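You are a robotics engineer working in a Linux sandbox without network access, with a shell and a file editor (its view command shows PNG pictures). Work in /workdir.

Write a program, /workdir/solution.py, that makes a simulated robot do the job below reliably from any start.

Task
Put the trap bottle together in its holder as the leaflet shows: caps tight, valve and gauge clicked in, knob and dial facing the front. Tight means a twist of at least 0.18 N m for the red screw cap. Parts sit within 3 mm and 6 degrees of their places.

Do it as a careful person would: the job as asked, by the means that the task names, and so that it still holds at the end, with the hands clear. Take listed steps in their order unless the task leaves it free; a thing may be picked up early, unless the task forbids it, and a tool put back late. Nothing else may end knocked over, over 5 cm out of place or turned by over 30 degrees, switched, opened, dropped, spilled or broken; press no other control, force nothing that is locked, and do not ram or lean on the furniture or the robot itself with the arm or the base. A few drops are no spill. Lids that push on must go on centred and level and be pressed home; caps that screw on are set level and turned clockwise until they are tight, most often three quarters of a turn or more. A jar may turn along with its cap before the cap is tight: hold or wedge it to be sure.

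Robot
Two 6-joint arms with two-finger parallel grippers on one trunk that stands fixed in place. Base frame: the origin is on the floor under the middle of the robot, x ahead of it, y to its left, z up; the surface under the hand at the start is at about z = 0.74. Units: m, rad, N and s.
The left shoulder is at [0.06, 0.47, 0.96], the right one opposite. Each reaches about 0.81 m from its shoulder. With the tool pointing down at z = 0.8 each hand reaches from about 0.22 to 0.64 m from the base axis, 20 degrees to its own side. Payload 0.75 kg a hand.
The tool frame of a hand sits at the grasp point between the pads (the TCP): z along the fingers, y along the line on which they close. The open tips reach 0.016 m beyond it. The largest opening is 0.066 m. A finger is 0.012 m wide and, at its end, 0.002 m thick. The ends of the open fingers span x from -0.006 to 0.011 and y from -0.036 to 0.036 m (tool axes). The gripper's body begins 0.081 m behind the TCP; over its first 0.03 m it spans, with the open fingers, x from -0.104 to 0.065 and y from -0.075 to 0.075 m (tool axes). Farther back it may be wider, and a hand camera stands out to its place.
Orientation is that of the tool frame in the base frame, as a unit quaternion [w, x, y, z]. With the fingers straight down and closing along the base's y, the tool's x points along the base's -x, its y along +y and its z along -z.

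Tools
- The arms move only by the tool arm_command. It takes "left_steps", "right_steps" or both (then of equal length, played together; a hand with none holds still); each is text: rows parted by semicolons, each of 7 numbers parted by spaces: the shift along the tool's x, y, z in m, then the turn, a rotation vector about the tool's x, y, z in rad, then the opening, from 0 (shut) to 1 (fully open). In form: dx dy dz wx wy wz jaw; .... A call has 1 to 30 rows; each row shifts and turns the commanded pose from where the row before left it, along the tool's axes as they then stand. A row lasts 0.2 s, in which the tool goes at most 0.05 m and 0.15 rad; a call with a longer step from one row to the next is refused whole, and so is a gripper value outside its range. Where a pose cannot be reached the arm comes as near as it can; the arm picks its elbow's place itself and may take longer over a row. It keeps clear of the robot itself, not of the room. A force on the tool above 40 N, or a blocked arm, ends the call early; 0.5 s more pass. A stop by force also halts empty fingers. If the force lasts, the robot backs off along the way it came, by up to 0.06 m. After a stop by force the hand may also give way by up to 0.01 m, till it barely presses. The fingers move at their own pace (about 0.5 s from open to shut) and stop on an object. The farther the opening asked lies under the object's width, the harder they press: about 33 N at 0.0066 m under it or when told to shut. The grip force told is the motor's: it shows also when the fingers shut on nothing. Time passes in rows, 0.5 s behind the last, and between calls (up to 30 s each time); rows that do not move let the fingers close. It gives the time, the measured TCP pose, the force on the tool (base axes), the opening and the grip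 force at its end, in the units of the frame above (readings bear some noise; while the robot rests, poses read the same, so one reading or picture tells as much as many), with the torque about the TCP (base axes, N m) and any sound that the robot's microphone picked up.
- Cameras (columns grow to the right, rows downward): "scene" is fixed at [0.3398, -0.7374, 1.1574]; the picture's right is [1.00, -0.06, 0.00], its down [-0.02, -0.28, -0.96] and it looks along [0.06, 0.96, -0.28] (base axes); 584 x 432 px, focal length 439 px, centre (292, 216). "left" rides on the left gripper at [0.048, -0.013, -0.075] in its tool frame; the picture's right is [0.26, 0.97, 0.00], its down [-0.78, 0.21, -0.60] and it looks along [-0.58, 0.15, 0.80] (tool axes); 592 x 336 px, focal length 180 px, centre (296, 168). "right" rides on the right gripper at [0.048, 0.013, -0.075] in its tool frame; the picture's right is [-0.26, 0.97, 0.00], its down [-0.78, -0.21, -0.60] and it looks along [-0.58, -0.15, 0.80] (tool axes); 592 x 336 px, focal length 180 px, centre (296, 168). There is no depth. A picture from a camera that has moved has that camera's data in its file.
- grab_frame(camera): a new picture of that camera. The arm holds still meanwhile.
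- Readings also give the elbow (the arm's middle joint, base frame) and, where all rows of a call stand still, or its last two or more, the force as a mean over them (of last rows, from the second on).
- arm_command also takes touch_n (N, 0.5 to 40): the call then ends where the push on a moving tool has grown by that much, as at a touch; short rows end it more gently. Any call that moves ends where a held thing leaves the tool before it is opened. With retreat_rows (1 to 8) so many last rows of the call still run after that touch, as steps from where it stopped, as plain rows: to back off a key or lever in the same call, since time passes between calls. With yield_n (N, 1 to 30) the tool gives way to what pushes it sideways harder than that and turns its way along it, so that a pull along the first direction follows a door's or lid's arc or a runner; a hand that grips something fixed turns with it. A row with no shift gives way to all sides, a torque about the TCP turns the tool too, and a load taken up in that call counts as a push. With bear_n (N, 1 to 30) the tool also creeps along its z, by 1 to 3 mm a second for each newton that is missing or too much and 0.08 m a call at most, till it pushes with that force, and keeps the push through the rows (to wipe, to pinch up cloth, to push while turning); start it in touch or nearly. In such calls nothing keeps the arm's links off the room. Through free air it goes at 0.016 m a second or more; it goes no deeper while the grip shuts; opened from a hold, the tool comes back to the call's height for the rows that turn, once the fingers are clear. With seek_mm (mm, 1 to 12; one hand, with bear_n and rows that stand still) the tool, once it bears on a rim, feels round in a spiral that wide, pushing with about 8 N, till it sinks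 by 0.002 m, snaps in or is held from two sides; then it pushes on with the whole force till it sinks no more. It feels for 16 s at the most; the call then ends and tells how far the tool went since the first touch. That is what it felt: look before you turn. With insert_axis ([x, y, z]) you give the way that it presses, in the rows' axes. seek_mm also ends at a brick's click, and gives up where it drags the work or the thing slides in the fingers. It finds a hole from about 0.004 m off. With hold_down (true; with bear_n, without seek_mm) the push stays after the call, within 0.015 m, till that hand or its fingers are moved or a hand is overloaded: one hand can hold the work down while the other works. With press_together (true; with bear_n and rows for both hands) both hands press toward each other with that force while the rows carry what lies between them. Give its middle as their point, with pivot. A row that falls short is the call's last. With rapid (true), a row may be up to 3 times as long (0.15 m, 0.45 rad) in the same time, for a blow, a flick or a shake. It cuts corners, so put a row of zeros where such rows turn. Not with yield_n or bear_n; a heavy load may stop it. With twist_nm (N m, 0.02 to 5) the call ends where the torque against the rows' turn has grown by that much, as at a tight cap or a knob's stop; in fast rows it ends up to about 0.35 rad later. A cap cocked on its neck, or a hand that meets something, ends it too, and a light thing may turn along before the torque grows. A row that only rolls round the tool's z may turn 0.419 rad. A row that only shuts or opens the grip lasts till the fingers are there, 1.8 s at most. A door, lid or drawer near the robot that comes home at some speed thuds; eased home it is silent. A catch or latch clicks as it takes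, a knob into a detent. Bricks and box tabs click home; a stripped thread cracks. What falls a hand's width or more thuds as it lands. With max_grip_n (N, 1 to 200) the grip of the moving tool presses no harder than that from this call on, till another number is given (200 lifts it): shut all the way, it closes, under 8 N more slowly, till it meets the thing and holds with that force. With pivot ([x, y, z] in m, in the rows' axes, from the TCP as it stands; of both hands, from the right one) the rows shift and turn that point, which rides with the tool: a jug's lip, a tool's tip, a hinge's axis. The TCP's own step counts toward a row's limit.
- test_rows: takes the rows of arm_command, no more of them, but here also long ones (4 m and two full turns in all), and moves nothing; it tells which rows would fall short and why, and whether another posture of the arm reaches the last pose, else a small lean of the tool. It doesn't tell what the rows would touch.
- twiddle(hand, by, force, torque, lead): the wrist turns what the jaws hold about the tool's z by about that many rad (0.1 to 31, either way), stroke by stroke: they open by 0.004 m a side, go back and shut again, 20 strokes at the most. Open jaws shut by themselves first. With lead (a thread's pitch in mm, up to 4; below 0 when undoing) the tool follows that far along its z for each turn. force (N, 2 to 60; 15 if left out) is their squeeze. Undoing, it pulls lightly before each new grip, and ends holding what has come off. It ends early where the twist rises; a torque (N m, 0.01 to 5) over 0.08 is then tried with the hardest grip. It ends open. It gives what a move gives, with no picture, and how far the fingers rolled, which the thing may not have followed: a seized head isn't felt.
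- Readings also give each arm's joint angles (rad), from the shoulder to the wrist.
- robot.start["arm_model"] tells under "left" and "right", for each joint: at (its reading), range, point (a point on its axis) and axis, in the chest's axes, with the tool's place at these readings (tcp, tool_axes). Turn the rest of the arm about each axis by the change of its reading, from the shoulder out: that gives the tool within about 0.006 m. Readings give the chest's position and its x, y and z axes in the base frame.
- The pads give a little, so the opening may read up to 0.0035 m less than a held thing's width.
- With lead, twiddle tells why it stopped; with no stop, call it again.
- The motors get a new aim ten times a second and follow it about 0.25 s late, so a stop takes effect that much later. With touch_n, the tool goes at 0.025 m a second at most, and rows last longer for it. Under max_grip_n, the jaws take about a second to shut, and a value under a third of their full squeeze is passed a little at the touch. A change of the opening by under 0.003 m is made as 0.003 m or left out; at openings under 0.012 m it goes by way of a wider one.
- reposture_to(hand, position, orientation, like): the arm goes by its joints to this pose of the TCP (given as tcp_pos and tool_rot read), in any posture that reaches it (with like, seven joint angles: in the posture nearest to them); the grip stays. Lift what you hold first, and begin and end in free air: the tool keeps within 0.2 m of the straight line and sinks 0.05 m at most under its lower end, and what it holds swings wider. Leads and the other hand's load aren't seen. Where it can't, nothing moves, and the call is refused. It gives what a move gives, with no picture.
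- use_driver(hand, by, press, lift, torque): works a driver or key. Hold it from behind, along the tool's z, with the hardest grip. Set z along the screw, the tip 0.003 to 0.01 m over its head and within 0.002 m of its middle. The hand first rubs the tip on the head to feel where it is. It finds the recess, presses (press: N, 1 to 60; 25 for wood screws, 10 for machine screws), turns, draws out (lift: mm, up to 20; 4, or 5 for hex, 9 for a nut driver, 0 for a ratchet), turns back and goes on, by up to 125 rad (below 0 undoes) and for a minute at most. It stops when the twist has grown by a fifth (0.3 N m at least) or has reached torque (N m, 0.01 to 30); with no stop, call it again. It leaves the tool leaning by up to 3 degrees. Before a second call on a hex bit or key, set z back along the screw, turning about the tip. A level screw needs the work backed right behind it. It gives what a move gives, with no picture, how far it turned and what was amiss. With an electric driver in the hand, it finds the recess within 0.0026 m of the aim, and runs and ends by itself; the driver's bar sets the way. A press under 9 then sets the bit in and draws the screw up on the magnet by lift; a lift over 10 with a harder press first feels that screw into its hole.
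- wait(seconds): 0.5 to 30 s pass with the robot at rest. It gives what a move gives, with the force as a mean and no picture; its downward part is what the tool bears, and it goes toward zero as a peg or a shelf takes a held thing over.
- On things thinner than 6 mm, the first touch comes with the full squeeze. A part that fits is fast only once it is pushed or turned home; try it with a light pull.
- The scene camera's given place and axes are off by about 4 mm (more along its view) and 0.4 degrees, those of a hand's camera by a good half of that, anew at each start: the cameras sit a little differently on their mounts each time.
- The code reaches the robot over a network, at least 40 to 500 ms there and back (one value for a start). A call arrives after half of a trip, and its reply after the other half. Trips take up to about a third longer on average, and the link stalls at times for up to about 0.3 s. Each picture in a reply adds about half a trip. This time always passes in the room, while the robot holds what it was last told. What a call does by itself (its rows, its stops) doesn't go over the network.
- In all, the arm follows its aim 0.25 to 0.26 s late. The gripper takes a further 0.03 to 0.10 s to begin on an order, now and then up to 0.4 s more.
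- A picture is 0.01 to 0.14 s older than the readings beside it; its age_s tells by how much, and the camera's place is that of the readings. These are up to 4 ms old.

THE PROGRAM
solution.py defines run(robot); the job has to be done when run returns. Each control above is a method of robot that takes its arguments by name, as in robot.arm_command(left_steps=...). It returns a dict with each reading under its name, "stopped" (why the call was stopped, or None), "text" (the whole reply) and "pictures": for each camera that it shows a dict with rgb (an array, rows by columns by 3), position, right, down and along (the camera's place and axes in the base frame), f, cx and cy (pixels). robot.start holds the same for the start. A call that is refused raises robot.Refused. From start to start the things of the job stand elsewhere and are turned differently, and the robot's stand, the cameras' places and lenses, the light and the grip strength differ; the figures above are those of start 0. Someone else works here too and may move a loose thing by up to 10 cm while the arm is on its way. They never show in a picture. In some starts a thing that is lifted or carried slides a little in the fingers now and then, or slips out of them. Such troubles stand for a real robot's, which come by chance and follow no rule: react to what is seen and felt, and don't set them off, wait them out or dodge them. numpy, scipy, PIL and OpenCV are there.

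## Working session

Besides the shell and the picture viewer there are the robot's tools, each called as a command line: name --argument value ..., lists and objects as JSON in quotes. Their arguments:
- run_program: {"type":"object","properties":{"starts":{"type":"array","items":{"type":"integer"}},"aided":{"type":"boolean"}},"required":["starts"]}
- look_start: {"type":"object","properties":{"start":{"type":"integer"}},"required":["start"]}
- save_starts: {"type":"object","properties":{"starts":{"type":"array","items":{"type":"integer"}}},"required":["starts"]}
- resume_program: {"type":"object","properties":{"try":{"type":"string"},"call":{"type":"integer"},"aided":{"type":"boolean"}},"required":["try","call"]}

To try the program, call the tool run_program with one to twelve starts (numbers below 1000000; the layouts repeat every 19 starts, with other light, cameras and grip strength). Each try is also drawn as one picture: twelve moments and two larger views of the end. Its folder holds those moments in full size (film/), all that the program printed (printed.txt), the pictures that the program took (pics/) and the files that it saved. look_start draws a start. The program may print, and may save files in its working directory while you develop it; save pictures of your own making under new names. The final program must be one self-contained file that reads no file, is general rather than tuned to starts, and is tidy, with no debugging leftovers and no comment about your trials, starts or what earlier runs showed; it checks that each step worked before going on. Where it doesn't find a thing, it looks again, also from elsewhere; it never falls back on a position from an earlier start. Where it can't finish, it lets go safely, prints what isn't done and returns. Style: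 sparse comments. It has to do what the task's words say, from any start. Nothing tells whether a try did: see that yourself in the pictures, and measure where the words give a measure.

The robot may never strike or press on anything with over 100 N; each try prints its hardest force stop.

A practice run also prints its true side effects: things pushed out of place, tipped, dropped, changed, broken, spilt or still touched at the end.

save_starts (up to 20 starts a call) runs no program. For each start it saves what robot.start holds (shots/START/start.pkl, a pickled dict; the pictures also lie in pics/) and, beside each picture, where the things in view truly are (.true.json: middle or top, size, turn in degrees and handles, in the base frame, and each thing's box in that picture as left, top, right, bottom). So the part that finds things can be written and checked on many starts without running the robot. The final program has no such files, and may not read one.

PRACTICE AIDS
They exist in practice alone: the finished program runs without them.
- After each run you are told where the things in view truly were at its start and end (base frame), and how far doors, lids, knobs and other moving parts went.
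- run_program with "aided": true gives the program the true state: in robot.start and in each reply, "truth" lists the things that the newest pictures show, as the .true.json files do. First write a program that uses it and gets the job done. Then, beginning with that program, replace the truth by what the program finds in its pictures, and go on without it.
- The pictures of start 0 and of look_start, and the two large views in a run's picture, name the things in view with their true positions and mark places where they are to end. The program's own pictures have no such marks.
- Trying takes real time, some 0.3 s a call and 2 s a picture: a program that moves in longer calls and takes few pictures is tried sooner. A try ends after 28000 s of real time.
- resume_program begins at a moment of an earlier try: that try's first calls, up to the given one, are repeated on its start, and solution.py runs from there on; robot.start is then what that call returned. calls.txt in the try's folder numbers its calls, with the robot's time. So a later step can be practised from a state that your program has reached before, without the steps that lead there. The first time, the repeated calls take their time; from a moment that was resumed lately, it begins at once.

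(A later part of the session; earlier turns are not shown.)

```bash
cd /workdir; sed -n 1,330p src/f_job.py
```

```text
# ---------------------------------------------------------------- the job

ANY_WAY = np.arange(0, 360, 15)
HALF_TURN, FULL_TURN = np.arange(0, PI, 0.06), np.arange(0, 2 * PI, 0.13)
IN_HOLE = np.array([0.0005, 0.0005, 0.0003, 0.012, 0.012, 0.05])
IN_HAND = np.array([0.003, 0.0005, 0.003, 0.03, 0.09, 0.03])
ON_SEAT = np.array([0.001, 0.001, 0.004, 0.03, 0.03, 0.05])
FALLEN = np.array([0.005, 0.005, 0.003, 0.1, 0.1, 0.1])
ANCHOR = np.array([0.001, 0.001, 0.0007, 0.001, 0.001, 0.005])
NUDGES = [(0, 0, 0), (0, 0, 0), (0.0012, 0, 0.04), (-0.0012, 0, -0.04), (0, 0.0012, 0.08), (0, -0.0012, -0.08)]
THREAD_DEPTH, THREAD_PITCH, FIRM_TWIST = 0.009, 0.0035, 0.3
# Poses of the left hand (x, y, z, heading, lean, roll); the right hand mirrors them.
PARKED = (0.33, 0.55, 1.04, 0, 10, 0)
SURVEY = [(0.3, 0.38, 0.99, -30, 40, 0), (0.42, 0.2, 0.98, -40, 5, 0), (0.32, 0.01, 0.98, 30, 45, -150),
          (0.47, 0.24, 0.99, 30, 35, 150), (0.4, 0.08, 0.98, -50, 15, 0), (0.28, -0.03, 0.97, -10, 40, 0),
          (0.47, 0.02, 0.98, -90, 40, -150), (0.4, 0.05, 1.0, -70, 50, -150), (0.57, 0.22, 0.99, -100, 50, 150)]
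# How a thing is searched for: the ways it can rest, the heights of its level edges, the yaws to scan,
# the further yaws to tell apart, and the least likeness that counts as found.
Looks = collections.namedtuple("Looks", "rests heights yaws flips least")


def mirrored(arm, x, y, z, heading, lean, roll):
    s = -SIDE[arm.hand]
    return hand_pose([x, s * y, z], rad(s * heading), rad(lean), rad(s * roll))


def grips(height, depth, width, opening, headings, leans, liked):
    """Tool poses in the frame of an upright part."""
    return [Grip(hand_pose([0, 0, height], rad(heading), rad(lean)) @ shift(z=-depth), width, opening, abs(lean - liked) / 50)
            for heading in headings for lean in leans]


def spare(at, depth, width, headings=ANY_WAY, leans=(45, 55, 70, 90, 110, 125, 135), dislike=0.0):
    """Grips with the very tips, for a part that has fallen over."""
    return [Grip(at @ hand_pose([0, 0, 0], *rad(angles)) @ shift(z=-depth), width, width + 0.013, dislike + angles[1] / 200)
            for angles in itertools.product(headings, leans, (0, 180))]


class Part(Thing):
    """A thing to be fitted. Heights count from its seat: where it meets the mouth, and where it rests till pushed or turned."""

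    weight, spacing, spins, spare_grips, guide, in_hand = 0.0, 0.07, ANY_WAY, [], None, IN_HAND
    clicks = screws = clicked = done = False

    def __init__(self, name, body, looks, socket, seat, store=None, place=None, **facts):
        super().__init__(name, body, looks, store, place)
        self.socket, self.seat, self.store, self.place = socket, seat, store, place
        self.hover, self.grip = facts["mouth"] + 0.007, facts["grips"][0]
        self.__dict__.update(facts)

    @property
    def width(self):
        return self.grip.width

    @property
    def opening(self):
        return self.grip.opening

    @property
    def origin(self):
        return self.local[:3, 3]

    @property
    def tip(self):
        """The lowest point on its axis, in the tool's frame."""
        return apply(self.local, UP * self.body.skin[:, 2].min())

    def clear_of(self, parent):
        """How high it has to be lifted to come free."""
        return HEADROOM + (0 if parent is None else self.hover if parent is self.socket else self.mouth)

    def slid(self):
        """Poses in the fingers that it may have slid and swung to."""
        s, across, swing = combinations(np.arange(-0.009, 0.028, 0.0015), [-0.003, 0, 0.003], rad(np.arange(-30, 31, 2)))
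        x, _, z = -self.local[:3, 2]
        return turn(1, swing) @ shift(s * x + across * z, 0, s * z - across * x) @ self.local

    def askew(self):
        """Poses in which it may be stuck on its seat or in its store."""
        seat, tilts = self.seat if self.parent is self.socket else self.place, rad(np.arange(-21, 22, 3))
        height, x, y = combinations(np.arange(-0.002, min(self.hover, 0.06), 0.002), tilts, tilts)
        return seat @ turn(0, x) @ turn(1, y) @ shift(z=height) @ turn(2, yaw_of(inv(seat) @ self.local))


def make_things():
    """The holder, the two stores, and the parts in the leaflet's order."""
    holder = Thing("holder", HOLDER)
    stand = Thing("stand", STAND, Looks([SAME], [0.005, STAND_TOP], HALF_TURN, [0, PI], 0.27))
    block = Thing("block", BLOCK, Looks([SAME], [BLOCK_TOP], HALF_TURN, [0, PI], 0.27))
    bottle = Part("bottle", BOTTLE, Looks([SAME], [0.001], [0], FULL_TURN, 0.11), holder, shift(z=FLOOR),
                  grips=grips(0.1145, 0, 0.027, 0.046, [-90, 90], [0, 12, 24, 33, 41, 48], 15),
                  mouth=0.029, rest=0.0, spins=[0], weight=4.4, spacing=0, in_hand=IN_HAND * [1, 1, 1, 0.6, 0.4, 0.6])
    tubes, caps = [], []
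    for name, body, side, y, tilts, least in (("long tube", LONG_TUBE, "left", -1, [89], 0.48),
                                              ("short tube", SHORT_TUBE, "right", 1, [99, 78], 0.3)):
        length = -body.skin[:, 2].min()
        looks = Looks([body.resting(turn(1, rad(tilt))) for tilt in tilts], [0.0105], HALF_TURN, [0, PI], least)
        tubes.append(Part(name, body, looks, bottle, shift(0, y * NECK_Y, NECK_TOP), stand, shift(0, y * 0.026, STAND_TOP),
                          grips=grips(0.026, 0, 0.0105, 0.03, ANY_WAY, [25, 35, 45], 35), mouth=length, rest=0.0045,
                          spare_grips=spare(shift(z=0.022), 0.0095, 0.0105)
                          + [g for z in np.arange(0.022, length, 0.04) for g in spare(shift(z=-z), 0.0105, 0.0075, dislike=1)]))
        looks = Looks([SAME, CAP.resting(turn(0, PI)), CAP.resting(FORWARD)], [0.018], HALF_TURN[::4], [0], 0.3)
        caps.append(Part(side + " cap", CAP, looks, bottle, raised(tubes[-1].seat, -0.012),
                         grips=grips(0.0135, 0.007, 0.0326, 0.048, ANY_WAY, [20, 30, 38], 30),
                         spare_grips=spare(shift(z=0.0095), 0.009, 0.0326, leans=(10, 45, 55, 70, 90, 110, 125, 135, 145, 165)),
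                         mouth=0.036, hover=0.059, rest=THREAD_DEPTH, screws=True, guide=tubes[-1]))
    looks = Looks([VALVE.resting(FORWARD @ turn(2, s * PI / 2)) for s in (1, -1)], [0.012], FULL_TURN, [0], 0.27)
    valve = Part("valve", VALVE, looks, bottle, shift(z=MIDDLE_TOP), block, shift(0, -0.035, BLOCK_TOP),
                 grips=grips(0.041, 0.004, 0.023, 0.038, ANY_WAY, [25, 35, 45], 35),
                 spare_grips=spare(shift(z=0.04), 0.009, 0.023) + spare(shift(z=-0.01), 0.009, 0.018, leans=(45, 65, 90), dislike=1),
                 mouth=0.017, rest=0.0113, spins=[0], clicks=True)
    looks = Looks([GAUGE.resting(turn(1, s * PI / 2), [0, 0, 0.033]) for s in (-1, 1)], [0.0206], [0], FULL_TURN, 0.24)
    gauge = Part("gauge", GAUGE, looks, valve, shift(z=VALVE_TOP), block, shift(0, 0.03, BLOCK_TOP),
                 grips=grips(0.032, 0.002, 0.021, 0.04, [-90, 90], [20, 30, 40, 50, 60], 45),
                 spare_grips=[g for a in range(-50, 51, 25)
                              for g in spare(shift(z=0.033) @ turn(0, rad(a)), 0.008, 0.0475, (0, 180), dislike=abs(a) / 50)],
                 mouth=0.011, rest=0.001, spins=[0], clicks=True)
    return [holder, stand, block, bottle, *tubes, *caps, valve, gauge]


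class Job:
    def __init__(self, robot):
        self.robot = robot
        self.arms = [Arm(robot, hand) for hand in SIDE]
        things = make_things()
        self.holder, self.stores, self.parts = things[0], things[1:3], things[3:]
        self.bottle, self.caps, self.gauge = self.parts[0], self.parts[3:5], self.parts[6]
        self.space = Space(self.arms, things)

    # ------------------------------------------------------------ looking

    def look(self, arm):
        return View(arm, self.robot.grab_frame(camera=arm.hand)["pictures"][arm.hand], self.arms)

    def other(self, arm):
        return self.arms[arm is self.arms[0]]

    def park(self, arm):
        pose = mirrored(arm, *PARKED)
        if norm((arm.pose - pose)[:3, 3]) > 0.04:
            self.space.travel(arm, pose)

    def tour(self, near=None, offset=SAME):
        """Pictures of the bench from above; given a point, only the six that show it best."""
        stops = [(arm, offset @ mirrored(arm, *pose)) for arm in self.arms for pose in SURVEY]
        if near is not None:
            rays = np.array([apply(inv(pose @ arm.eye()), near) for arm, pose in stops])
            cost = norm(rays, axis=1) + 0.5 * ramp(norm(rays[:, :2] / [1.5, 0.85], axis=1) / np.maximum(rays[:, 2], 0.01), 0.5, 1.1)
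            stops = [stops[k] for k in sorted(cost.argsort()[:6])]
        views = []
        for arm, pose in stops:
            self.park(self.other(arm))
            if arm.margin(pose) > -0.2 and self.space.clearance(arm, arm.solve(pose)[0], OPENING, self.space.obstacles(arm)) > 0.015:
                self.space.travel(arm, pose)
                views.append(self.look(arm))
        return views

    def close_ups(self, thing):
        """Three pictures of a thing from near by and from different sides."""
        points, views = apply(thing.pose, thing.body.skin[::len(thing.body.skin) // 40]), []
        for arm in sorted(self.arms * 3, key=lambda a: norm(a.shoulder[:3, 3] - points.mean(0))):
            self.park(self.other(arm))
            pose = self.space.vantage(arm, points, [0.15, 0.19, 0.24, 0.3], rad(60), [v.eye for v in views], ignore=[thing])
            if pose is not None:
                self.space.travel(arm, pose)
                views.append(self.look(arm))
            if len(views) == 3:
                break
        return views

    def find_holder(self, views):
        holder = self.holder
        for x, y, _ in peaks(views, "blue", 0.02, 0.06, 3):
            holder.local = standing(x, y, PI)
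            fit(views, [holder], {holder: flat(0.05, 1e-4)}, [32, 20, 12], self.arms, match_blue)
            fit(views, [holder], {holder: flat(0.05, 0.3)}, [12, 10, 8, 6, 4, 2, 1, 0, 0], self.arms)
            note("holder", "like %.2f" % likeness(views, [holder], [holder]))
            if likeness(views, [holder], [holder]) > 0.2:
                return True
            holder.local = None
            for arm in self.arms:
                arm.errors = np.zeros(len(ARM_SIGMA))
            for view in views:
                view.slip = SAME
                view.update()
        return False

    def survey(self):
        """Finds all things and, by the same pictures, the errors of both arms."""
        views = self.tour()
        if not self.find_holder(views):
            views += self.tour(offset=ELSEWHERE)
            if not self.find_holder(views):
                raise Failed("the holder is nowhere to be seen")
        loose = [*self.stores, *self.caps, self.bottle]
        for thing in loose:
            if self.find(views, thing, [SAME]) < thing.looks.least:
                thing.local, thing.lost = None, True
        known = self.space.known()
        fit(views, known, {t: IN_HOLE if t.parent else flat(0.02, 0.1) for t in known}, [4, 2, 1, 0, 0], self.arms)
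        self.space.room, self.space.middle = room_around(self.holder.pose), self.holder.pose[:2, 3]
        for thing in loose:
            if thing.lost:
                self.search(thing)
        if self.caps[0].pose[1, 3] < self.caps[1].pose[1, 3]:
            self.caps[0].local, self.caps[1].local = self.caps[1].local, self.caps[0].local

    def find(self, views, thing, rests, seats=()):
        """Puts a thing where the pictures show it best, on the bench or on a seat; returns its likeness there."""
        _, heights, yaws, flips, least = thing.looks
        thing.parent = thing.local = None
        known, family, found = self.space.known(), self.space.family(thing), [(0, None, None)]
        for rest in rests:
            thing.local = SAME
            free = (M for M in places(views, family, rest, heights, yaws)
                    if all(apart(thing.body, M @ rest, t.body, t.pose) > -0.004
                           and (t.body is not thing.body or norm((M - t.pose)[:2, 3]) > 0.02) for t in known))
            for M in itertools.islice(free, 3):
                thing.local = M @ rest
                near, scores = best_views(views, thing, 7), []
                for flip in flips:
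                    thing.local = M @ turn(2, flip) @ rest
                    scores.append(likeness(near, family, known + family))
                thing.local = M @ turn(2, flips[np.argmax(scores)]) @ rest
                fit(near, family, {thing: flat(0.005, 0.1) if rest is SAME else FALLEN}, [3, 1.5, 0], others=known + family)
                score = likeness(near, family, known + family)
                if thing is self.gauge:
                    dial_up = votes(near, "bright", apply(thing.pose, DIAL * [np.sign(thing.pose[2, 0]), 1, 1])).mean() > 0.55
                    score *= 1 if dial_up == (thing.pose[2, 0] > 0) else 0.5
                found.append((score, None, thing.local))
                if score > 1.6 * least:
                    break
        for thing.parent, thing.local in seats:
            score = hunt(best_views(views, thing, 5), thing, known + family, thing.askew(), 2 * ON_SEAT)
            found.append((score, thing.parent, thing.local))
        note("find", thing.name, [round(float(f[0]), 2) for f in found[1:]])
        score, thing.parent, thing.local = max(found, key=lambda f: f[0])
        return score

    def search(self, thing):
        """Finds a thing that is not where it was: first round that place, then all over the bench, then from elsewhere."""
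        near = [] if thing.local is None else [dict(near=thing.pose[:3, 3])]
        seats = [(thing.socket, thing.seat), (thing.store, thing.place)] if thing in self.parts else []
        seats = [seat for seat in seats if seat[0] in self.space.known()]
        room, views, rests, least = self.space.room, [], thing.looks.rests, thing.looks.least
        tall = UNEXPLORED if thing.body.radius > 0.06 and rests[0] is SAME else LITTERED
        thing.parent = thing.local = None
        try:
            self.space.room = room + tall
            for arm in self.arms:
                arm.grip(OPENING)
            for how in near + [{}, dict(offset=ELSEWHERE)]:
                views += self.tour(**how)
                score = self.find(views, thing, rests, seats)
                if score > 0.55 * least and (score < 1.6 * least or lean_of(thing.pose) > 0.1 or thing.parent):
                    views += self.close_ups(thing)
                    score = self.find(views, thing, rests, seats)
                if score > least:
                    thing.lost = False
                    return
                thing.parent = thing.local = None
        finally:
            self.space.room = room
        raise Failed("the %s is nowhere to be seen" % thing.name)

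    def confirm(self, arm, part):
        """Checks by the hand's own camera that a part is still where it was seen, and refines its place."""
        root = part.lineage()[-2]
        view, family, known = self.look(arm), self.space.family(root), self.space.known()
        before = part.pose
        if root is self.holder:
            return self.locate(part, part.socket, [view])
        freedom = flat(0.003, 0.04) if lean_of(root.pose) < 0.01 else FALLEN * [0.6, 0.6, 0.2, 0.3, 0.3, 0.5]
        fit([view], family, {**{t: IN_HOLE for t in family}, root: freedom}, [6, 3, 1.5, 0], others=known)
        score = likeness([view], family, known)
        note("confirm", part.name, "like %.2f" % score, "own %.2f" % likeness([view], [part], known), "moved", untwist(inv(before) @ part.pose) * 1e3)
        if score < (1.25 if lean_of(root.pose) < 0.01 else 0.8) * root.looks.least * root.doubt:
            root.doubt, root.lost = 0.8 * root.doubt, True
            raise Failed("the %s is not where it was" % root.name)

    def locate(self, part, socket, views):
        """Finds how a part lies in the fingers or on its seat, together with what takes it."""
        known, held, root = self.space.known(), part.parent in self.arms, socket.lineage()[-2]
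        before = inv(socket.pose) @ part.pose
        score = hunt(views, part, known, part.slid() if held else part.askew(), part.in_hand if held else 2 * ON_SEAT)
        loose = {t: IN_HOLE for t in self.space.family(root)}
        loose.update({root: ANCHOR, self.bottle: flat(0.001, 0.03)} if root is self.holder else {root: flat(0.003, 0.04)})
        loose[part] = part.in_hand if held else ON_SEAT
        fit(views, list(loose), loose, [8, 4, 2, 1, 0], others=known)
        after = inv(socket.pose) @ part.pose
        note("locate", part.name, "like %.2f" % score, [np.round(agreement([v], part, known), 2).tolist() for v in views],
             "change", untwist(inv(before) @ after) * 1e3, "off", untwist(inv(part.seat if socket is part.socket else part.place) @ after) * 1e3)
        return likeness(views, [part], known)

    def measure(self, part, socket, arms):
        return self.locate(part, socket, [self.look(arm) for arm in arms])

    def inspect(self, arm, part):
        """Looks whether a part has slid in the fingers; returns how far its lowest point has moved."""
        if arm.gap < 0.6 * part.width:
            raise Failed("the %s has left the fingers" % part.name)
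        before = part.tip
        score = hunt([self.look(arm)], part, self.space.known(), part.slid(), part.in_hand)
        note("inspect", part.name, "like %.2f" % score, "gap %.1f" % (arm.gap * 1e3), (part.tip - before) * 1e3)
        return norm(part.tip - before)

    def watch(self, arm, part, seat, poses):
        """Brings the other hand to where it sees a part meet a seat, clear of the poses that this arm will take."""
        watcher = self.other(arm)
        low = [s.skin[s.skin[:, 2] < part.body.skin[:, 2].min() + 0.03] for s in part.body.shapes]
        low = np.vstack([skin[np.linspace(0, len(skin) - 1, 17).astype(int)] for skin in low if len(skin)])
        points = np.vstack([apply(raised(seat, h), low * [1.15, 1.15, 1]) for h in (part.mouth, part.hover)])
        busy = [limb for M in poses for limb in self.space.limbs(arm, arm.solve(M)[0], part.opening)]
        pose = self.space.vantage(watcher, points, [0.13, 0.16, 0.2, 0.25, 0.31], rad(30), [(poses[0] @ arm.eye())[:3, 3]], busy)
        if pose is None:
            return [arm]
        if watcher.jaw < OPENING:
            watcher.grip(OPENING)
        self.space.travel(watcher, pose)
        return [arm, watcher]

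    # ------------------------------------------------------------ handling

    def goals(self, part):
        """A knob or dial is aimed between the holder's front and its socket's, as the bottle has play in its notch."""
        seat = raised(part.socket.pose @ part.seat, THREAD_DEPTH * part.screws)
        if part.clicks:
            seat = seat @ turn(2, 0.7 * yaw_of(inv(seat) @ self.holder.pose))
```

```bash
cd /workdir; sed -n 331,640p src/f_job.py
```

```text
        return [(part.socket, seat @ turn(2, rad(spin))) for spin in part.spins]

    def spots(self, part):
        spots = self.space.spots(part, part.looks.rests, 40 if part.weight else 8)
        if part.store:
            spots += [(part.store, part.store.pose @ part.place @ turn(2, rad(spin))) for spin in ANY_WAY]
        return spots

    def decide(self, part):
        goals, every = self.goals(part), part.grips + part.spare_grips
        move = self.space.choose(part, part.grips, goals) or self.space.choose(part, every, goals, self.spots(part))
        if move is None and part.parent in self.arms:
            move = self.way_out(part)
        if move is None:
            raise Failed("no way to bring the %s to its place" % part.name)
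        return move

    def way_out(self, part):
        """A move that gets a held part out of the hand: to where it rests well, else onto the bench as it is held."""
        as_held = [part.body.resting(turn(axis, rad(tilt)) @ shift(*-part.pose[:3, 3]) @ part.pose)
                   for axis in (0, 1) for tilt in (-30, 0, 30)]
        return self.space.choose(part, [], self.spots(part)) or self.space.choose(part, [], self.space.spots(part, as_held, 8))

    def reach(self, arm, part, grip):
        """Brings the open fingers round a part."""
        self.park(self.other(arm))
        arm.grip(part.opening)
        self.space.travel(arm, part.pose @ grip @ BACK_OFF)
        self.confirm(arm, part)
        arm.line(part.pose @ grip @ shift(z=-0.04))
        self.confirm(arm, part)
        arm.settle(part.pose @ grip @ shift(z=-0.036), 0.0015)
        arm.line(part.pose @ grip, 0.04)
        arm.settle(part.pose @ grip, 0.001, tries=4)

    def close(self, arm, part, force=200):
        arm.grip(0, max_grip_n=force)
        if abs(arm.gap - part.width) > 0.004:
            part.lost = True
            raise Failed("the fingers did not close on the %s" % part.name)

    def take(self, move, part):
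        arm, part.grip = move.arm, move.grip
        self.reach(arm, part, part.grip.pose)
        self.close(arm, part)
        if part.store and part.parent is part.store:
            part.place = part.place @ turn(2, yaw_of(inv(part.place) @ part.local))
        part.attach(arm)
        part.local = shift(y=-(part.local @ part.grip.pose)[1, 3]) @ part.local
        return arm

    def fetch(self, part):
        lift = part.clear_of(part.parent)
        arm = self.take(self.decide(part), part)
        arm.bear(part.weight, part.pose[:3, 3])
        clear = raised(part.pose, lift)
        for _ in range(3):
            arm.line(clear @ inv(part.local), 0.05)
            if self.inspect(arm, part) < 0.003:
                break

    def release(self, arm, part, parent):
        arm.bear(-part.weight, part.pose[:3, 3])
        arm.press(arm.pose, 0, part.tip, 2)
        part.attach(parent)
        arm.grip(part.opening)
        arm.line(arm.pose @ shift(z=-0.055), 0.06)

    def deliver(self, part, move):
        arm, grip = move.arm, move.grip.pose
        goal = raised(move.pose, -THREAD_DEPTH * (part.screws and move.parent is not None))
        over = raised(goal, part.clear_of(move.parent))
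        self.park(self.other(arm))
        if part.weight:
            path = self.space.upright_way(arm, part, grip, part.pose, over)
            if path is None:
                raise Failed("no way to carry the %s" % part.name)
            arm.track(path[1:], 0.09)
        else:
            self.space.travel(arm, over @ grip, 0.15)
        if self.inspect(arm, part) > 0.003:
            arm.line(over @ inv(part.local), 0.05)
        elif move.parent:
            self.insert(arm, part, move.parent, inv(move.parent.pose) @ goal)
        else:
            arm.line(raised(goal, -0.003) @ grip, 0.03, free=False)
            self.release(arm, part, None)
            settled = turn(2, yaw_of(part.pose @ inv(goal))) @ goal
            part.local = shift(*(part.pose - settled)[:2, 3]) @ settled

    def insert(self, arm, part, socket, seat):
        def tool(height, nudge=SAME):
            aside = SAME
            if part.guide:
                head = apply(part.guide.pose, 0.04 * UP) - apply(socket.pose @ part.guide.seat, 0.04 * UP)
                aside = shift(*head[:2] * ramp(height, rest + 0.005, part.mouth))
            return raised(aside @ socket.pose @ seat @ nudge, height) @ inv(part.local)

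        def miss():
            return apply(tool(0), part.tip) - apply(arm.pose, part.tip)

        rest = part.rest if socket is part.socket else 0
        eyes = self.watch(arm, part, socket.pose @ seat, [tool(part.hover), tool(0), tool(0) @ shift(z=-0.055)])
        levels = [h for h in (part.mouth - 0.012, rest + 0.004) if rest + 0.003 < h < part.mouth - 0.011]
        for x, y, yaw in NUDGES:
            nudge = standing(x, y, yaw if part.weight else 0, 0)
            for _ in range(3):
                arm.line(tool(part.hover), 0.05)
                arm.settle(tool(part.hover), 0.0012, part.tip, tries=3)
                before = miss()
                self.measure(part, socket, eyes)
                if norm(miss() - before) < 0.002:
                    break
            arm.line(tool(part.mouth + 0.003, nudge), 0.03)
            off = arm.settle(tool(part.mouth + 0.003, nudge), 0.0005, part.tip, 3)
            for level in levels + [rest - 0.002]:
                arm.line(tool(level, nudge), 0.03, free=False)
                note("lower", part.name, "settled %.1f" % (off * 1e3), "to %.1f" % (level * 1e3), -miss() * 1e3, arm.force)
                if -miss()[2] > max(level, rest) + 0.0045:
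                    break
                if level == rest + 0.004:
                    off = arm.settle(tool(level), 0.0008, part.origin, 4, 3)
            else:
                if socket is part.store:
                    self.release(arm, part, socket)
                    part.local = part.place = seat
                    return self.measure(part, socket, eyes)
                if self.finish(arm, part, tool(0), eyes):
                    return
        raise Failed("the %s does not go in" % part.name)

    def finish(self, arm, part, pose, eyes):
        """Presses a push fit home, lets the part go and looks how it sits; False if it only stands on the rim."""
        pushed = part.rest > 0 and not part.screws
        well_held = norm((part.grip.pose - inv(part.local))[:3, 3]) < 0.006
        if pushed and not self.push_home(arm, part, pose, (6, 11, 16, 20, 24, 28, 32)[:7 if well_held else 2]):
            return False
        self.release(arm, part, part.socket)
        part.local = raised(part.seat, 0.001 if pushed else part.rest) @ turn(2, yaw_of(inv(part.seat) @ part.local))
        if self.measure(part, part.socket, eyes) < 0.5 * min(part.looks.least, 0.25) and not part.clicked:
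            part.lost = True
            raise Failed("the %s is not to be seen on its seat" % part.name)
        height = (part.local - part.seat)[2, 3]
        part.done = not part.screws and (part.clicked if part.clicks else height < 0.0022 and (well_held or not pushed))
        if part is self.bottle and part.done:
            part.local = standing(*part.local[:2, 3], yaw_of(part.local), FLOOR)
        return True

    def push_home(self, arm, part, pose, forces):
        start = apply(arm.pose, part.origin)
        for force in forces:
            arm.press(pose, force, part.origin)
            sunk, height = (start - apply(arm.pose, part.origin))[2], apply(arm.pose - pose, part.origin)[2]
            part.clicked |= "snap" in arm.reply["text"]
            note("press", force, "sunk %.1f" % (sunk * 1e3), (apply(arm.pose, part.origin) - apply(pose, part.origin)) * 1e3, arm.force)
            if height < -0.008 or (part.clicked if part.clicks else sunk > 0.0035 and force > 12):
                break
            if force > 6 and height > part.mouth - 0.004:
                return False
        return True

    def seated(self, part):
        """Whether a part sits in its socket so that it only has to be pressed or screwed home."""
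        if part.parent is not part.socket or lean_of(part.local) > rad(8) or (part.local - part.seat)[2, 3] > part.rest + 0.005:
            return False
        return len(part.spins) > 1 or abs(yaw_of(inv(self.goals(part)[0][1]) @ part.pose)) < rad(15 if part.clicks else 5)

    def press_again(self, part):
        goal = min((pose for _, pose in self.goals(part)), key=lambda M: abs(yaw_of(inv(M) @ part.pose)))
        move = self.space.choose(part, part.grips, [(part.socket, goal)])
        if move is None:
            raise Failed("no way to press the %s home" % part.name)
        arm = self.take(move, part)
        pose = goal @ inv(part.local)
        self.finish(arm, part, pose, self.watch(arm, part, goal, [pose, pose @ shift(z=-0.055)]))

    def stroke_plan(self, cap):
        """The arm and the row of grips, turning clockwise, with which a cap is best screwed down."""
        seat, obstacles, options = cap.socket.pose @ cap.seat, self.space.bodies(cap), []
        for arm, lean, first, span in itertools.product(self.arms, (20, 30, 38), range(0, 360, 10), (90, 60)):
            row = hand_pose([0, 0, 0.0135], rad(np.arange(first, first - span - 1, -5)), rad(lean)) @ shift(z=-0.007)
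            margin = min(arm.margin(seat @ row).min(), arm.margin(raised(seat, 0.01) @ row[[0, -1]] @ BACK_OFF).min())
            if margin > 0.1:
                options.append(((1 - margin) ** 2 + abs(lean - 30) / 50 + 60 / span, arm, row))
        for _, arm, row in sorted(options, key=lambda option: option[0]):
            if all(self.space.clearance(arm, q, cap.opening, obstacles) > 0.005 for q in arm.solve(seat @ row[::3])[0]):
                return arm, row
        raise Failed("no way to turn the %s" % cap.name)

    def stroke(self, arm, cap, row, depth, feel):
        """Turns a gripped cap through a row of grips; returns its height then and how often it resisted firmly."""
        seat, firm = cap.socket.pose @ cap.seat, 0
        sink = np.arange(len(row)) * rad(5) * THREAD_PITCH / (2 * PI)
        poses = shift(z=np.maximum(depth - sink, 0) - 0.001) @ seat @ row
        for piece in np.array_split(poses[1:], len(row) // 3 if feel else 1):
            arm.follow(piece, 0.125, free=False, twist_nm=0.3)
            firm += arm.torque[2] > FIRM_TWIST
            note("twist", "depth %.1f" % (depth * 1e3), arm.force, arm.torque * 100, "gap %.1f" % (arm.gap * 1e3))
            if firm == 2 or arm.reply["stopped"]:
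                break
        turned = norm(untwist(inv(arm.pose) @ seat @ row[0])[3:])
        return max(depth - turned * THREAD_PITCH / (2 * PI), 0), firm

    def tighten(self, cap):
        arm, row = self.stroke_plan(cap)
        cap.local = raised(cap.seat, np.clip((cap.local - cap.seat)[2, 3], 0, THREAD_DEPTH))
        self.reach(arm, cap, row[0])
        depth, firm, late = np.clip((cap.local - cap.seat)[2, 3], 0, THREAD_DEPTH), 0, 0
        for _ in range(24):
            late += depth < 0.0006
            self.close(arm, cap, 24 if late < 5 else 30)
            depth, felt = self.stroke(arm, cap, row, depth, late > 0)
            firm += felt
            arm.grip(cap.opening, max_grip_n=200)
            if firm >= 2 or late == 7:
                break
            seat = raised(cap.socket.pose @ cap.seat, depth)
            here = norm(untwist(inv(arm.pose) @ seat @ row[0])[3:])
            arm.follow(seat @ row[min(int(here / rad(5)), len(row) - 1)::-1], 0.2)
            arm.settle(seat @ row[0], 0.0012, tries=3)
        arm.line(arm.pose @ shift(z=-0.055), 0.06)
        cap.local = raised(cap.seat, depth)
        self.measure(cap, cap.socket, [arm])
        cap.done = firm >= 2 and (cap.local - cap.seat)[2, 3] < 0.002

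    def recover(self, part):
        """After a mishap: finds out whether the part is still held, and gets the hands clear of things."""
        if part.parent in self.arms:
            arm = part.parent
            arm.grip(0)
            if arm.gap > 0.6 * part.width:
                if self.space.gap([(part.body, part.pose)], self.space.bodies(part)) < 0.008:
                    arm.line(raised(arm.pose, 0.015), 0.05)
                return self.inspect(arm, part)
            note("DROPPED", part.name, part.pose[:3, 3] * 1e3)
            arm.bear(-part.weight, part.pose[:3, 3])
            part.attach(None)
            part.lost = True
        for arm in self.arms:
            if self.space.clearance(arm, arm.q, arm.gap, self.space.bodies()) < 0.025:
                arm.grip(max(arm.gap, part.opening), max_grip_n=200)
                arm.line(arm.pose @ shift(z=-0.055), 0.06)

    def step(self, part):
        lost = [t for t in self.space.things if t.lost]
        if part.parent in self.arms:
            self.deliver(part, self.decide(part))
        elif lost:
            self.search(lost[0])
        elif not self.seated(part):
            self.fetch(part)
        else:
            (self.tighten if part.screws else self.press_again)(part)

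    def install(self, part):
        troubles, shaken = [], False
        for _ in range(30):
            self.space.restless = 0.5 * max(len(troubles) - 1, 0)
            try:
                if shaken:
                    self.recover(part)
                shaken = False
                self.step(part)
            except Failed as failure:
                note("TROUBLE", failure)
                troubles.append(str(failure))
                shaken = True
            stage(self, part.name)
            if part.done:
                return
            if len(troubles) == 10 or sum("nowhere" in trouble for trouble in troubles) == 2:
                break
        raise Failed(troubles[-1] if troubles else "the %s does not get home" % part.name)

    def leave(self):
        """Puts down what is still held and takes the hands away."""
        for part in self.parts:
            for _ in range(3):
                if part.parent in self.arms:
                    with contextlib.suppress(Failed):
                        self.recover(part)
                        move = self.way_out(part) if part.parent in self.arms else None
                        if move:
                            self.deliver(part, move)
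        for arm in self.arms:
            with contextlib.suppress(Failed):
                if self.space.load(arm):
                    arm.line(raised(arm.pose, TABLE + 0.02 - arm.pose[2, 3]), 0.02, free=False, touch_n=4)
            with contextlib.suppress(Failed):
                arm.grip(min(arm.gap + 0.015, OPENING), max_grip_n=200)
                for part in self.space.family(arm):
                    part.attach(None)
                if self.space.clearance(arm, arm.q, arm.gap, self.space.bodies()) < 0.025:
                    arm.line(arm.pose @ shift(z=-0.055), 0.06)
                self.park(arm)


def run(robot):
    job = Job(robot)
    try:
        job.survey()
        for part in job.parts:
            job.install(part)
        print("The trap bottle is put together.")
    except Failed as failure:
        print("Not done: %s (%s)." % (", ".join(part.name for part in job.parts if not part.done), failure))
    finally:
        job.leave()
```

```bash
cd /workdir; ls -d runs/029*; for s in 86; do grep -v "^  File\|^    " runs/029_start$s/log.txt | cut -c1-220 | head -120; done
```

```text
runs/029_start76
runs/029_start78
runs/029_start79
runs/029_start80
runs/029_start82
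runs/029_start84
runs/029_start86
runs/029_start87
runs/029_start90
runs/029_start94
   38 63s holder like 0.60
   38 63s find stand [0.55]
   38 63s find block [0.52]
   38 63s find left cap [0.74]
   38 63s find right cap [0.7]
   38 63s find bottle [0.21]
== stage 38 after survey, clock 63, real 138
   38 63s plan [('right', 'lean 12', 'holder', 'tilt 0')]
   41 82s confirm bottle like 0.25 own 0.25 moved [  0.2   0.7   0.    0.   -0.  -14.1]
   43 84s confirm bottle like 0.27 own 0.27 moved [ 0.3  0.6 -0.  -0.   0.   1.6]
   48 89s inspect bottle like 0.24 gap 26.8 [0. 0. 0.]
== stage 48 after bottle, clock 89, real 173
   48 89s plan [('right', 'lean 12', 'holder', 'tilt 0')]
   51 99s hunt bottle [0.21, 0.27, 0.19, 0.25, 0.21, 0.21, 0.15, 0.17, 0.18, 0.14, 0.16] [ 0.6 -2.5  0.6  1.6  4.1 12.2]
   51 99s inspect bottle like 0.27 gap 26.8 [-2.6  0.6 -0.1]
   58 108s locate bottle like 0.33 [[0.34, 788.09], [0.39, 625.71]] change [-0.1 -0.2 -0.2 -0.8 -0.5 -0.5] off [-0.4  0.9 34.2 -0.5 -3.8 -2.3]
   68 117s lower bottle settled 0.8 to 17.0 [ 0.5  0.9 22.6] [ 0.6 -0.6 -0.8]
   73 120s locate bottle like 0.33 [[0.35, 779.35], [0.41, 624.7]] change [ 0.1  0.5  0.2  3.2 -2.9 -6.7] off [-3.   1.2 35.1  3.   3.1 -3.5]
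   79 124s locate bottle like 0.34 [[0.36, 779.25], [0.43, 629.53]] change [-0.   0.1 -0.4  0.3  0.1 -0.8] off [-2.8  0.8 35.5  0.1  3.9  2.4]
   85 128s locate bottle like 0.34 [[0.33, 808.97], [0.46, 624.86]] change [-0.3 -0.4  0.1 -2.4  1.3  0.7] off [-0.7  0.9 36.7 -1.6 -1.3  3.7]
   95 137s lower bottle settled 2.7 to 17.0 [ 1.   1.8 22.9] [-1.7 -3.4  2.4]
   101 141s locate bottle like 0.34 [[0.34, 808.59], [0.43, 620.79]] change [ 0.1  0.5 -0.1  4.1 -2.1  3.8] off [-1.9  2.5 34.2  6.7  1.   2.5]
   111 150s lower bottle settled 1.1 to 17.0 [-0.2  1.3 21.6] [ 0.1 -1.1 -1.5]
   117 154s locate bottle like 0.35 [[0.36, 813.9], [0.45, 613.93]] change [ 0.1  0.4 -0.2  2.2 -0.8 -2.2] off [  1.3   2.7  33.6   6.  -11.1  -4.3]
   127 163s lower bottle settled 2.0 to 17.0 [ 0.9  1.6 23.1] [-2.9 -2.4  2.9]
   130 164s locate bottle like 0.34 [[0.31, 809.22], [0.45, 631.76]] change [-0.1 -0.4  0.7 -0.4 -4.1  1.8] off [-1.9 -0.5 35.7 -2.3 -2.  -2.4]
   140 174s lower bottle settled 0.5 to 17.0 [ 1.3  1.6 23.2] [-1.1 -0.2 -1.5]
   146 178s locate bottle like 0.33 [[0.33, 777.77], [0.44, 639.31]] change [ 0.5  0.2 -0.5 -0.3  2.6 -0.1] off [-2.   0.2 34.9 -5.9  9.   2.2]
   156 188s lower bottle settled 2.5 to 17.0 [ 0.1  1.8 23. ] [-1.7 -2.1  0.4]
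   156 188s TROUBLE the bottle does not go in
== stage 156 after bottle, clock 188, real 396
   159 190s inspect bottle like 0.27 gap 26.8 [0. 0. 0.]
   159 190s plan [('right', 'lean 13', 'holder', 'tilt 0')]
   162 197s inspect bottle like 0.27 gap 26.8 [0. 0. 0.]
   169 207s locate bottle like 0.34 [[0.34, 779.33], [0.44, 610.95]] change [-0.6 -0.3 -0.  -0.5  1.9  2.1] off [ 0.2  1.8 35.3  2.8 -5.4  2.4]
   172 209s locate bottle like 0.33 [[0.33, 781.67], [0.43, 615.98]] change [ 0.3 -0.3  0.1 -2.9 -1.3  2. ] off [-1.7  1.3 35.5 -0.2  0.2  4.6]
   182 218s lower bottle settled 2.5 to 17.0 [-1.3 -1.  17. ] [ 0.6  1.  -2.6]
   183 220s lower bottle settled 2.5 to 4.0 [-1.9 -0.3  6.1] [-2.  -2.6  0.8]
   187 223s lower bottle settled 2.0 to -2.0 [1.7 2.3 6. ] [3.9 2.3 9.4]
   192 226s hunt bottle [0.19, 0.31, 0.28, 0.29, 0.26, 0.29, 0.19, 0.24, 0.22, 0.21, 0.18] [ -0.6  -2.6  -5.8 -27.7   3.6   8. ]
   192 226s locate bottle like 0.31 [[0.3, 822.83], [0.4, 654.47]] change [ -0.4  -2.6  -6.1 -30.2   2.2   9.1] off [ -1.6  -3.   28.5 -32.4  -0.6   5. ]
   196 228s locate bottle like 0.32 [[0.3, 811.42], [0.42, 670.08]] change [ 0.5 -0.9 -0.2 -4.9  1.6 11.5] off [-0.5 -0.9 36.7 -4.9  4.  11.7]
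   206 238s lower bottle settled 1.0 to 17.0 [-0.1  3.  18.6] [-0.2  1.2 -3.9]
   207 239s lower bottle settled 1.0 to 4.0 [0.2 2.4 5.9] [-0.4 -0.3 -2. ]
   211 242s lower bottle settled 2.0 to -2.0 [0.8 0.9 0.1] [-2.3 -1.7 -1.4]
   216 246s locate bottle like 0.32 [[0.37, 854.56], [0.3, 547.41]] change [ -1.6   0.5  -0.6   3.  -11.1 -14. ] off [ -1.6   0.5  -0.6   3.1 -11.1  -9.5]
== stage 216 after bottle, clock 246, real 523
   216 246s DONE bottle
   216 246s plan [('left', 'lean 45', 'bottle', 'tilt 0')]
   220 258s confirm long tube like 0.55 own 0.56 moved [-0.1 -1.4 -0.   3.1 -3.2 -1.8]
Traceback (most recent call last):
AttributeError: Can't get local object 'arm_drop.<locals>.travel'
   220 258s GAVE UP long tube AttributeError("Can't get local object 'arm_drop.<locals>.travel'")
```

```bash
cd /workdir; for s in 80 94 76; do echo == $s; grep "lower bottle\|TROUBLE\|plan \|^      \[\|hunt" runs/029_start$s/log.txt | cut -c1-200 | head -40; done; echo; for d in runs/029*; do echo $d; grep "lower bottle" $d/log.txt | head -3 | cut -c1-120; done
```

```text
== 80
   38 70s plan [('right', 'lean 41', None, 'tilt 0'), ('left', 'lean 41', 'holder', 'tilt 0')]
   52 103s plan [('right', 'lean 41', None, 'tilt 0'), ('left', 'lean 41', 'holder', 'tilt 0')]
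   58 115s plan [('left', 'lean 41', 'holder', 'tilt 0')]
   76 139s plan [('left', 'lean 41', 'holder', 'tilt 0')]
   97 168s lower bottle settled 0.4 to 17.0 [ 1.9  0.2 22.5] [-1.1  2.1  0.2]
   110 180s lower bottle settled 1.7 to 17.0 [ 1.3  1.3 17.9] [-0.2  0.7 -3.2]
   111 181s lower bottle settled 1.7 to 4.0 [-1.3  1.5  5.7] [-2.3  1.5 -2.5]
   113 183s lower bottle settled 0.7 to -2.0 [ 2.2 -1.5  5.4] [-9.6  6.5  3.9]
   132 201s lower bottle settled 0.2 to 17.0 [-0.4  0.9 21.1] [-2.1  1.5 -1.1]
   133 202s lower bottle settled 0.2 to 4.0 [0.4 0.7 8.1] [ 0.5  1.5 -2.4]
   137 206s lower bottle settled 1.4 to -2.0 [1.5 0.7 0.2] [ 5.1 -0.1 -4. ]
   142 210s plan [('left', 'lean 35', 'bottle', 'tilt 0')]
== 94
   38 65s plan [('right', 'lean 41', 'holder', 'tilt 0')]
   49 94s plan [('right', 'lean 41', 'holder', 'tilt 0')]
   66 116s lower bottle settled 2.9 to 17.0 [ 1.7  0.6 24.7] [ 1.3  1.7 -3.1]
   80 128s lower bottle settled 0.2 to 17.0 [ 1.8  2.6 24.6] [ 0.4 -1.5 -1.2]
   93 139s lower bottle settled 1.1 to 17.0 [ 2.   1.7 23.5] [ 0.3 -0.9 -1.2]
   109 152s lower bottle settled 0.8 to 17.0 [ 2.5  0.6 23.6] [-0.2  0.9 -2.9]
   125 166s lower bottle settled 0.7 to 17.0 [ 1.   0.8 20. ] [ 0.9  0.6 -3.6]
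   126 167s lower bottle settled 0.7 to 4.0 [ 1.   2.8 10.6] [-0.1 -0.5 -1.4]
   138 178s lower bottle settled 0.4 to 17.0 [ 0.4  2.1 23.5] [-0.2  0.7 -2.1]
   138 178s TROUBLE the bottle does not go in
   141 180s plan [('right', 'lean 42', 'holder', 'tilt 0')]
   152 198s lower bottle settled 0.4 to 17.0 [ 1.4  1.1 17.6] [-0.8 -0.1 -1.7]
   153 199s lower bottle settled 0.4 to 4.0 [1.5 1.4 4.9] [ 0.9  0.9 -3.3]
   157 202s lower bottle settled 3.9 to -2.0 [2.2 2.6 1.2] [ 0.1  0.2 -3.6]
   162 206s plan [('left', 'lean 35', 'bottle', 'tilt 0')]
== 76
   38 66s plan [('right', 'lean 12', None, 'tilt 0'), ('left', 'lean 41', 'holder', 'tilt 0')]
   51 94s plan [('right', 'lean 12', None, 'tilt 0'), ('left', 'lean 41', 'holder', 'tilt 0')]
   58 109s plan [('left', 'lean 41', 'holder', 'tilt 0')]
   72 129s hunt bottle [0.15, 0.21, 0.24, 0.22, 0.22, 0.23, 0.18, 0.17, 0.22, 0.11, 0.1] [  1.5  -6.7   6.3 -28.9 -11.9  14. ]
   74 130s plan [('left', 'lean 42', 'holder', 'tilt 0')]
      [75 133s] stopped in row 6 (left hand): the arm was blocked; the commanded pose is now the measured one
   75 133s TROUBLE the left arm was stopped: stopped in row 6 (left hand): the arm was blocked; the commanded pose is now the measured one
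   78 135s plan [('left', 'lean 42', 'holder', 'tilt 0')]
   88 149s hunt bottle [0.24, 0.32, 0.32, 0.26, 0.21, 0.28, 0.28, 0.31, 0.33, 0.21, 0.35] [  1.4   3.3  -3.3  49.3 -13.6  28.2]
   94 154s hunt bottle [0.34, 0.38, 0.34, 0.31, 0.42, 0.22, 0.35, 0.35, 0.19, 0.33, 0.35] [ 1.5 -0.9  1.1 -5.9 -7.2 -1. ]
   100 161s lower bottle settled 0.5 to 17.0 [-0.4  0.2 17.6] [-0.1 -1.5 -3.3]
   101 162s lower bottle settled 0.5 to 4.0 [-0.4 -0.4  4. ] [ 0.8  0.  -3.1]
   102 163s lower bottle settled 0.6 to -2.0 [-0.2 -1.1  2.2] [-1.8  0.6  0.6]
   107 167s plan [('left', 'lean 35', 'bottle', 'tilt 0')]

runs/029_start76
   100 161s lower bottle settled 0.5 to 17.0 [-0.4  0.2 17.6] [-0.1 -1.5 -3.3]
   101 162s lower bottle settled 0.5 to 4.0 [-0.4 -0.4  4. ] [ 0.8  0.  -3.1]
   102 163s lower bottle settled 0.6 to -2.0 [-0.2 -1.1  2.2] [-1.8  0.6  0.6]
runs/029_start78
   63 124s lower bottle settled 0.4 to 17.0 [ 1.4 -0.6 18.2] [ 0.2  1.4 -3.4]
   64 126s lower bottle settled 0.4 to 4.0 [ 2.7 -0.4  5.7] [ 1.4  0.4 -2.9]
   66 128s lower bottle settled 0.6 to -2.0 [1.5 0.8 1.1] [ 0.3 -0.3 -1.9]
runs/029_start79
   82 149s lower bottle settled 1.4 to 17.0 [ 0.4 -0.5 16.7] [ 0.5  0.8 -3.1]
   83 150s lower bottle settled 1.4 to 4.0 [-0.  -0.7  2.7] [-0.2  0.1 -2.8]
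   84 151s lower bottle settled 0.7 to -2.0 [-0.   1.6  1.5] [-5.2 -4.8 -2.6]
runs/029_start80
   97 168s lower bottle settled 0.4 to 17.0 [ 1.9  0.2 22.5] [-1.1  2.1  0.2]
   110 180s lower bottle settled 1.7 to 17.0 [ 1.3  1.3 17.9] [-0.2  0.7 -3.2]
   111 181s lower bottle settled 1.7 to 4.0 [-1.3  1.5  5.7] [-2.3  1.5 -2.5]
runs/029_start82
   91 183s lower bottle settled 0.5 to 17.0 [ 1.8 -0.2 19.9] [ 1.3  0.8 -1.9]
   92 185s lower bottle settled 0.5 to 4.0 [ 1.5 -0.4  7.3] [ 1.4  0.2 -3.2]
   96 189s lower bottle settled 0.4 to -2.0 [1.3 0.7 1.4] [-0.3 -1.3  0. ]
runs/029_start84
   81 137s lower bottle settled 1.2 to 17.0 [-0.4 -0.2 16.9] [ 1.1  0.5 -2.6]
   82 138s lower bottle settled 1.2 to 4.0 [-0.2  0.3  5. ] [ 0.9  1.9 -2.3]
   83 139s lower bottle settled 0.5 to -2.0 [0.6 2.6 2.8] [-0.1  0.4 -0.7]
runs/029_start86
   68 117s lower bottle settled 0.8 to 17.0 [ 0.5  0.9 22.6] [ 0.6 -0.6 -0.8]
   95 137s lower bottle settled 2.7 to 17.0 [ 1.   1.8 22.9] [-1.7 -3.4  2.4]
   111 150s lower bottle settled 1.1 to 17.0 [-0.2  1.3 21.6] [ 0.1 -1.1 -1.5]
runs/029_start87
   68 131s lower bottle settled 1.1 to 17.0 [-0.4  0.  19.2] [ 0.3 -0.2 -3.2]
   69 133s lower bottle settled 1.1 to 4.0 [-0.9 -0.3  5.1] [-1.1 -0.5 -3. ]
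   71 135s lower bottle settled 0.5 to -2.0 [0.1 1.5 2.3] [-5.3 -5.2  0.3]
runs/029_start90
   61 116s lower bottle settled 0.5 to 17.0 [ 0.8  1.1 20.8] [ 0.3  1.3 -3.1]
   62 118s lower bottle settled 0.5 to 4.0 [0.9 0.8 7.5] [ 1.3  0.8 -3. ]
   66 122s lower bottle settled 0.1 to -2.0 [ 0.3  0.  -0. ] [-2.  -2.1 -0.2]
runs/029_start94
   66 116s lower bottle settled 2.9 to 17.0 [ 1.7  0.6 24.7] [ 1.3  1.7 -3.1]
   80 128s lower bottle settled 0.2 to 17.0 [ 1.8  2.6 24.6] [ 0.4 -1.5 -1.2]
   93 139s lower bottle settled 1.1 to 17.0 [ 2.   1.7 23.5] [ 0.3 -0.9 -1.2]
```

```bash
cd /workdir; for d in runs/02[5678]*; do echo $d $(grep -c "lower bottle" $d/printed.txt) "|" $(grep "lower bottle" $d/printed.txt | head -1 | cut -c20-120); done; diff src_v27/b_arm.py src/b_arm.py
```

```text
runs/025_start0 0 |
runs/026_start0 0 |
runs/027_start39 4 | ttle settled 1.2 to 17.0 [ 0.4 1.8 21.7] [-0.7 -0.1 -0.2]
runs/027_start40 3 | ttle settled 1.3 to 17.0 [-0.2 0.1 14.6] [-1.3 -0.4 -4. ]
runs/027_start41 3 | ttle settled 0.5 to 17.0 [-1.1 0.1 18.3] [ 1.1 -0.9 -3.2]
runs/027_start42 3 | ttle settled 0.4 to 17.0 [ 0. -0.5 17.6] [ 0.3 0.4 -1.5]
runs/027_start44 3 | ottle settled 0.4 to 17.0 [ 0.5 1.5 18.4] [ 0.2 0.7 -3.2]
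runs/027_start46 3 | ttle settled 0.3 to 17.0 [ 1.3 0.8 19.2] [-0.1 0.8 -3. ]
runs/027_start47 3 | ttle settled 1.6 to 17.0 [-0.2 -0.4 17.2] [ 0.5 0.2 -3.2]
runs/027_start48 3 | ttle settled 2.5 to 17.0 [-0. 0.9 19.5] [ 0.5 -0.5 -2.7]
runs/027_start49 3 | ttle settled 1.4 to 17.0 [ 1.5 -0.8 16.9] [ 0.6 1.3 -2.8]
runs/027_start53 3 | ttle settled 0.7 to 17.0 [-0.1 0.3 18. ] [ 0.9 1.4 -3.7]
runs/027_start55 5 | ttle settled 0.4 to 17.0 [ 0.7 0.7 19.8] [ 2.2 0.8 -4. ]
runs/027_start56 4 | ttle settled 0.4 to 17.0 [ 1.5 2.2 22.8] [ 0.6 0. -1.6]
runs/028_start57 0 |
runs/028_start58 0 |
runs/028_start59 0 |
runs/028_start60 0 |
runs/028_start61 0 |
runs/028_start62 0 |
runs/028_start64 0 |
runs/028_start66 0 |
runs/028_start67 0 |
runs/028_start69 0 |
```

```bash
cd /workdir; ls runs/029_start86 | head -30; sed -n 56,72p runs/029_start86/calls.txt | cut -c1-420
```

```text
calls.txt
confirm_220.pkl
confirm_41.pkl
confirm_43.pkl
fail_220.pkl
film
film.png
inspect_159.pkl
inspect_162.pkl
inspect_48.pkl
inspect_51.pkl
log.txt
measure_101.pkl
measure_117.pkl
measure_130.pkl
measure_146.pkl
measure_169.pkl
measure_172.pkl
measure_192.pkl
measure_196.pkl
measure_216.pkl
measure_58.pkl
measure_73.pkl
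measure_79.pkl
measure_85.pkl
pics
printed.txt
solution.py
stage_156.pkl
stage_216.pkl
56 107.7 s arm_command
57 107.8 s grab_frame
58 108.0 s grab_frame
59 109.8 s arm_command
60 110.6 s arm_command
61 111.3 s arm_command
62 112.1 s arm_command
63 112.8 s arm_command
64 113.7 s arm_command
65 114.4 s arm_command
66 115.2 s arm_command
67 115.9 s arm_command
68 117.1 s arm_command
69 118.2 s arm_command
70 119.0 s arm_command
71 119.9 s arm_command
72 120.0 s grab_frame
```

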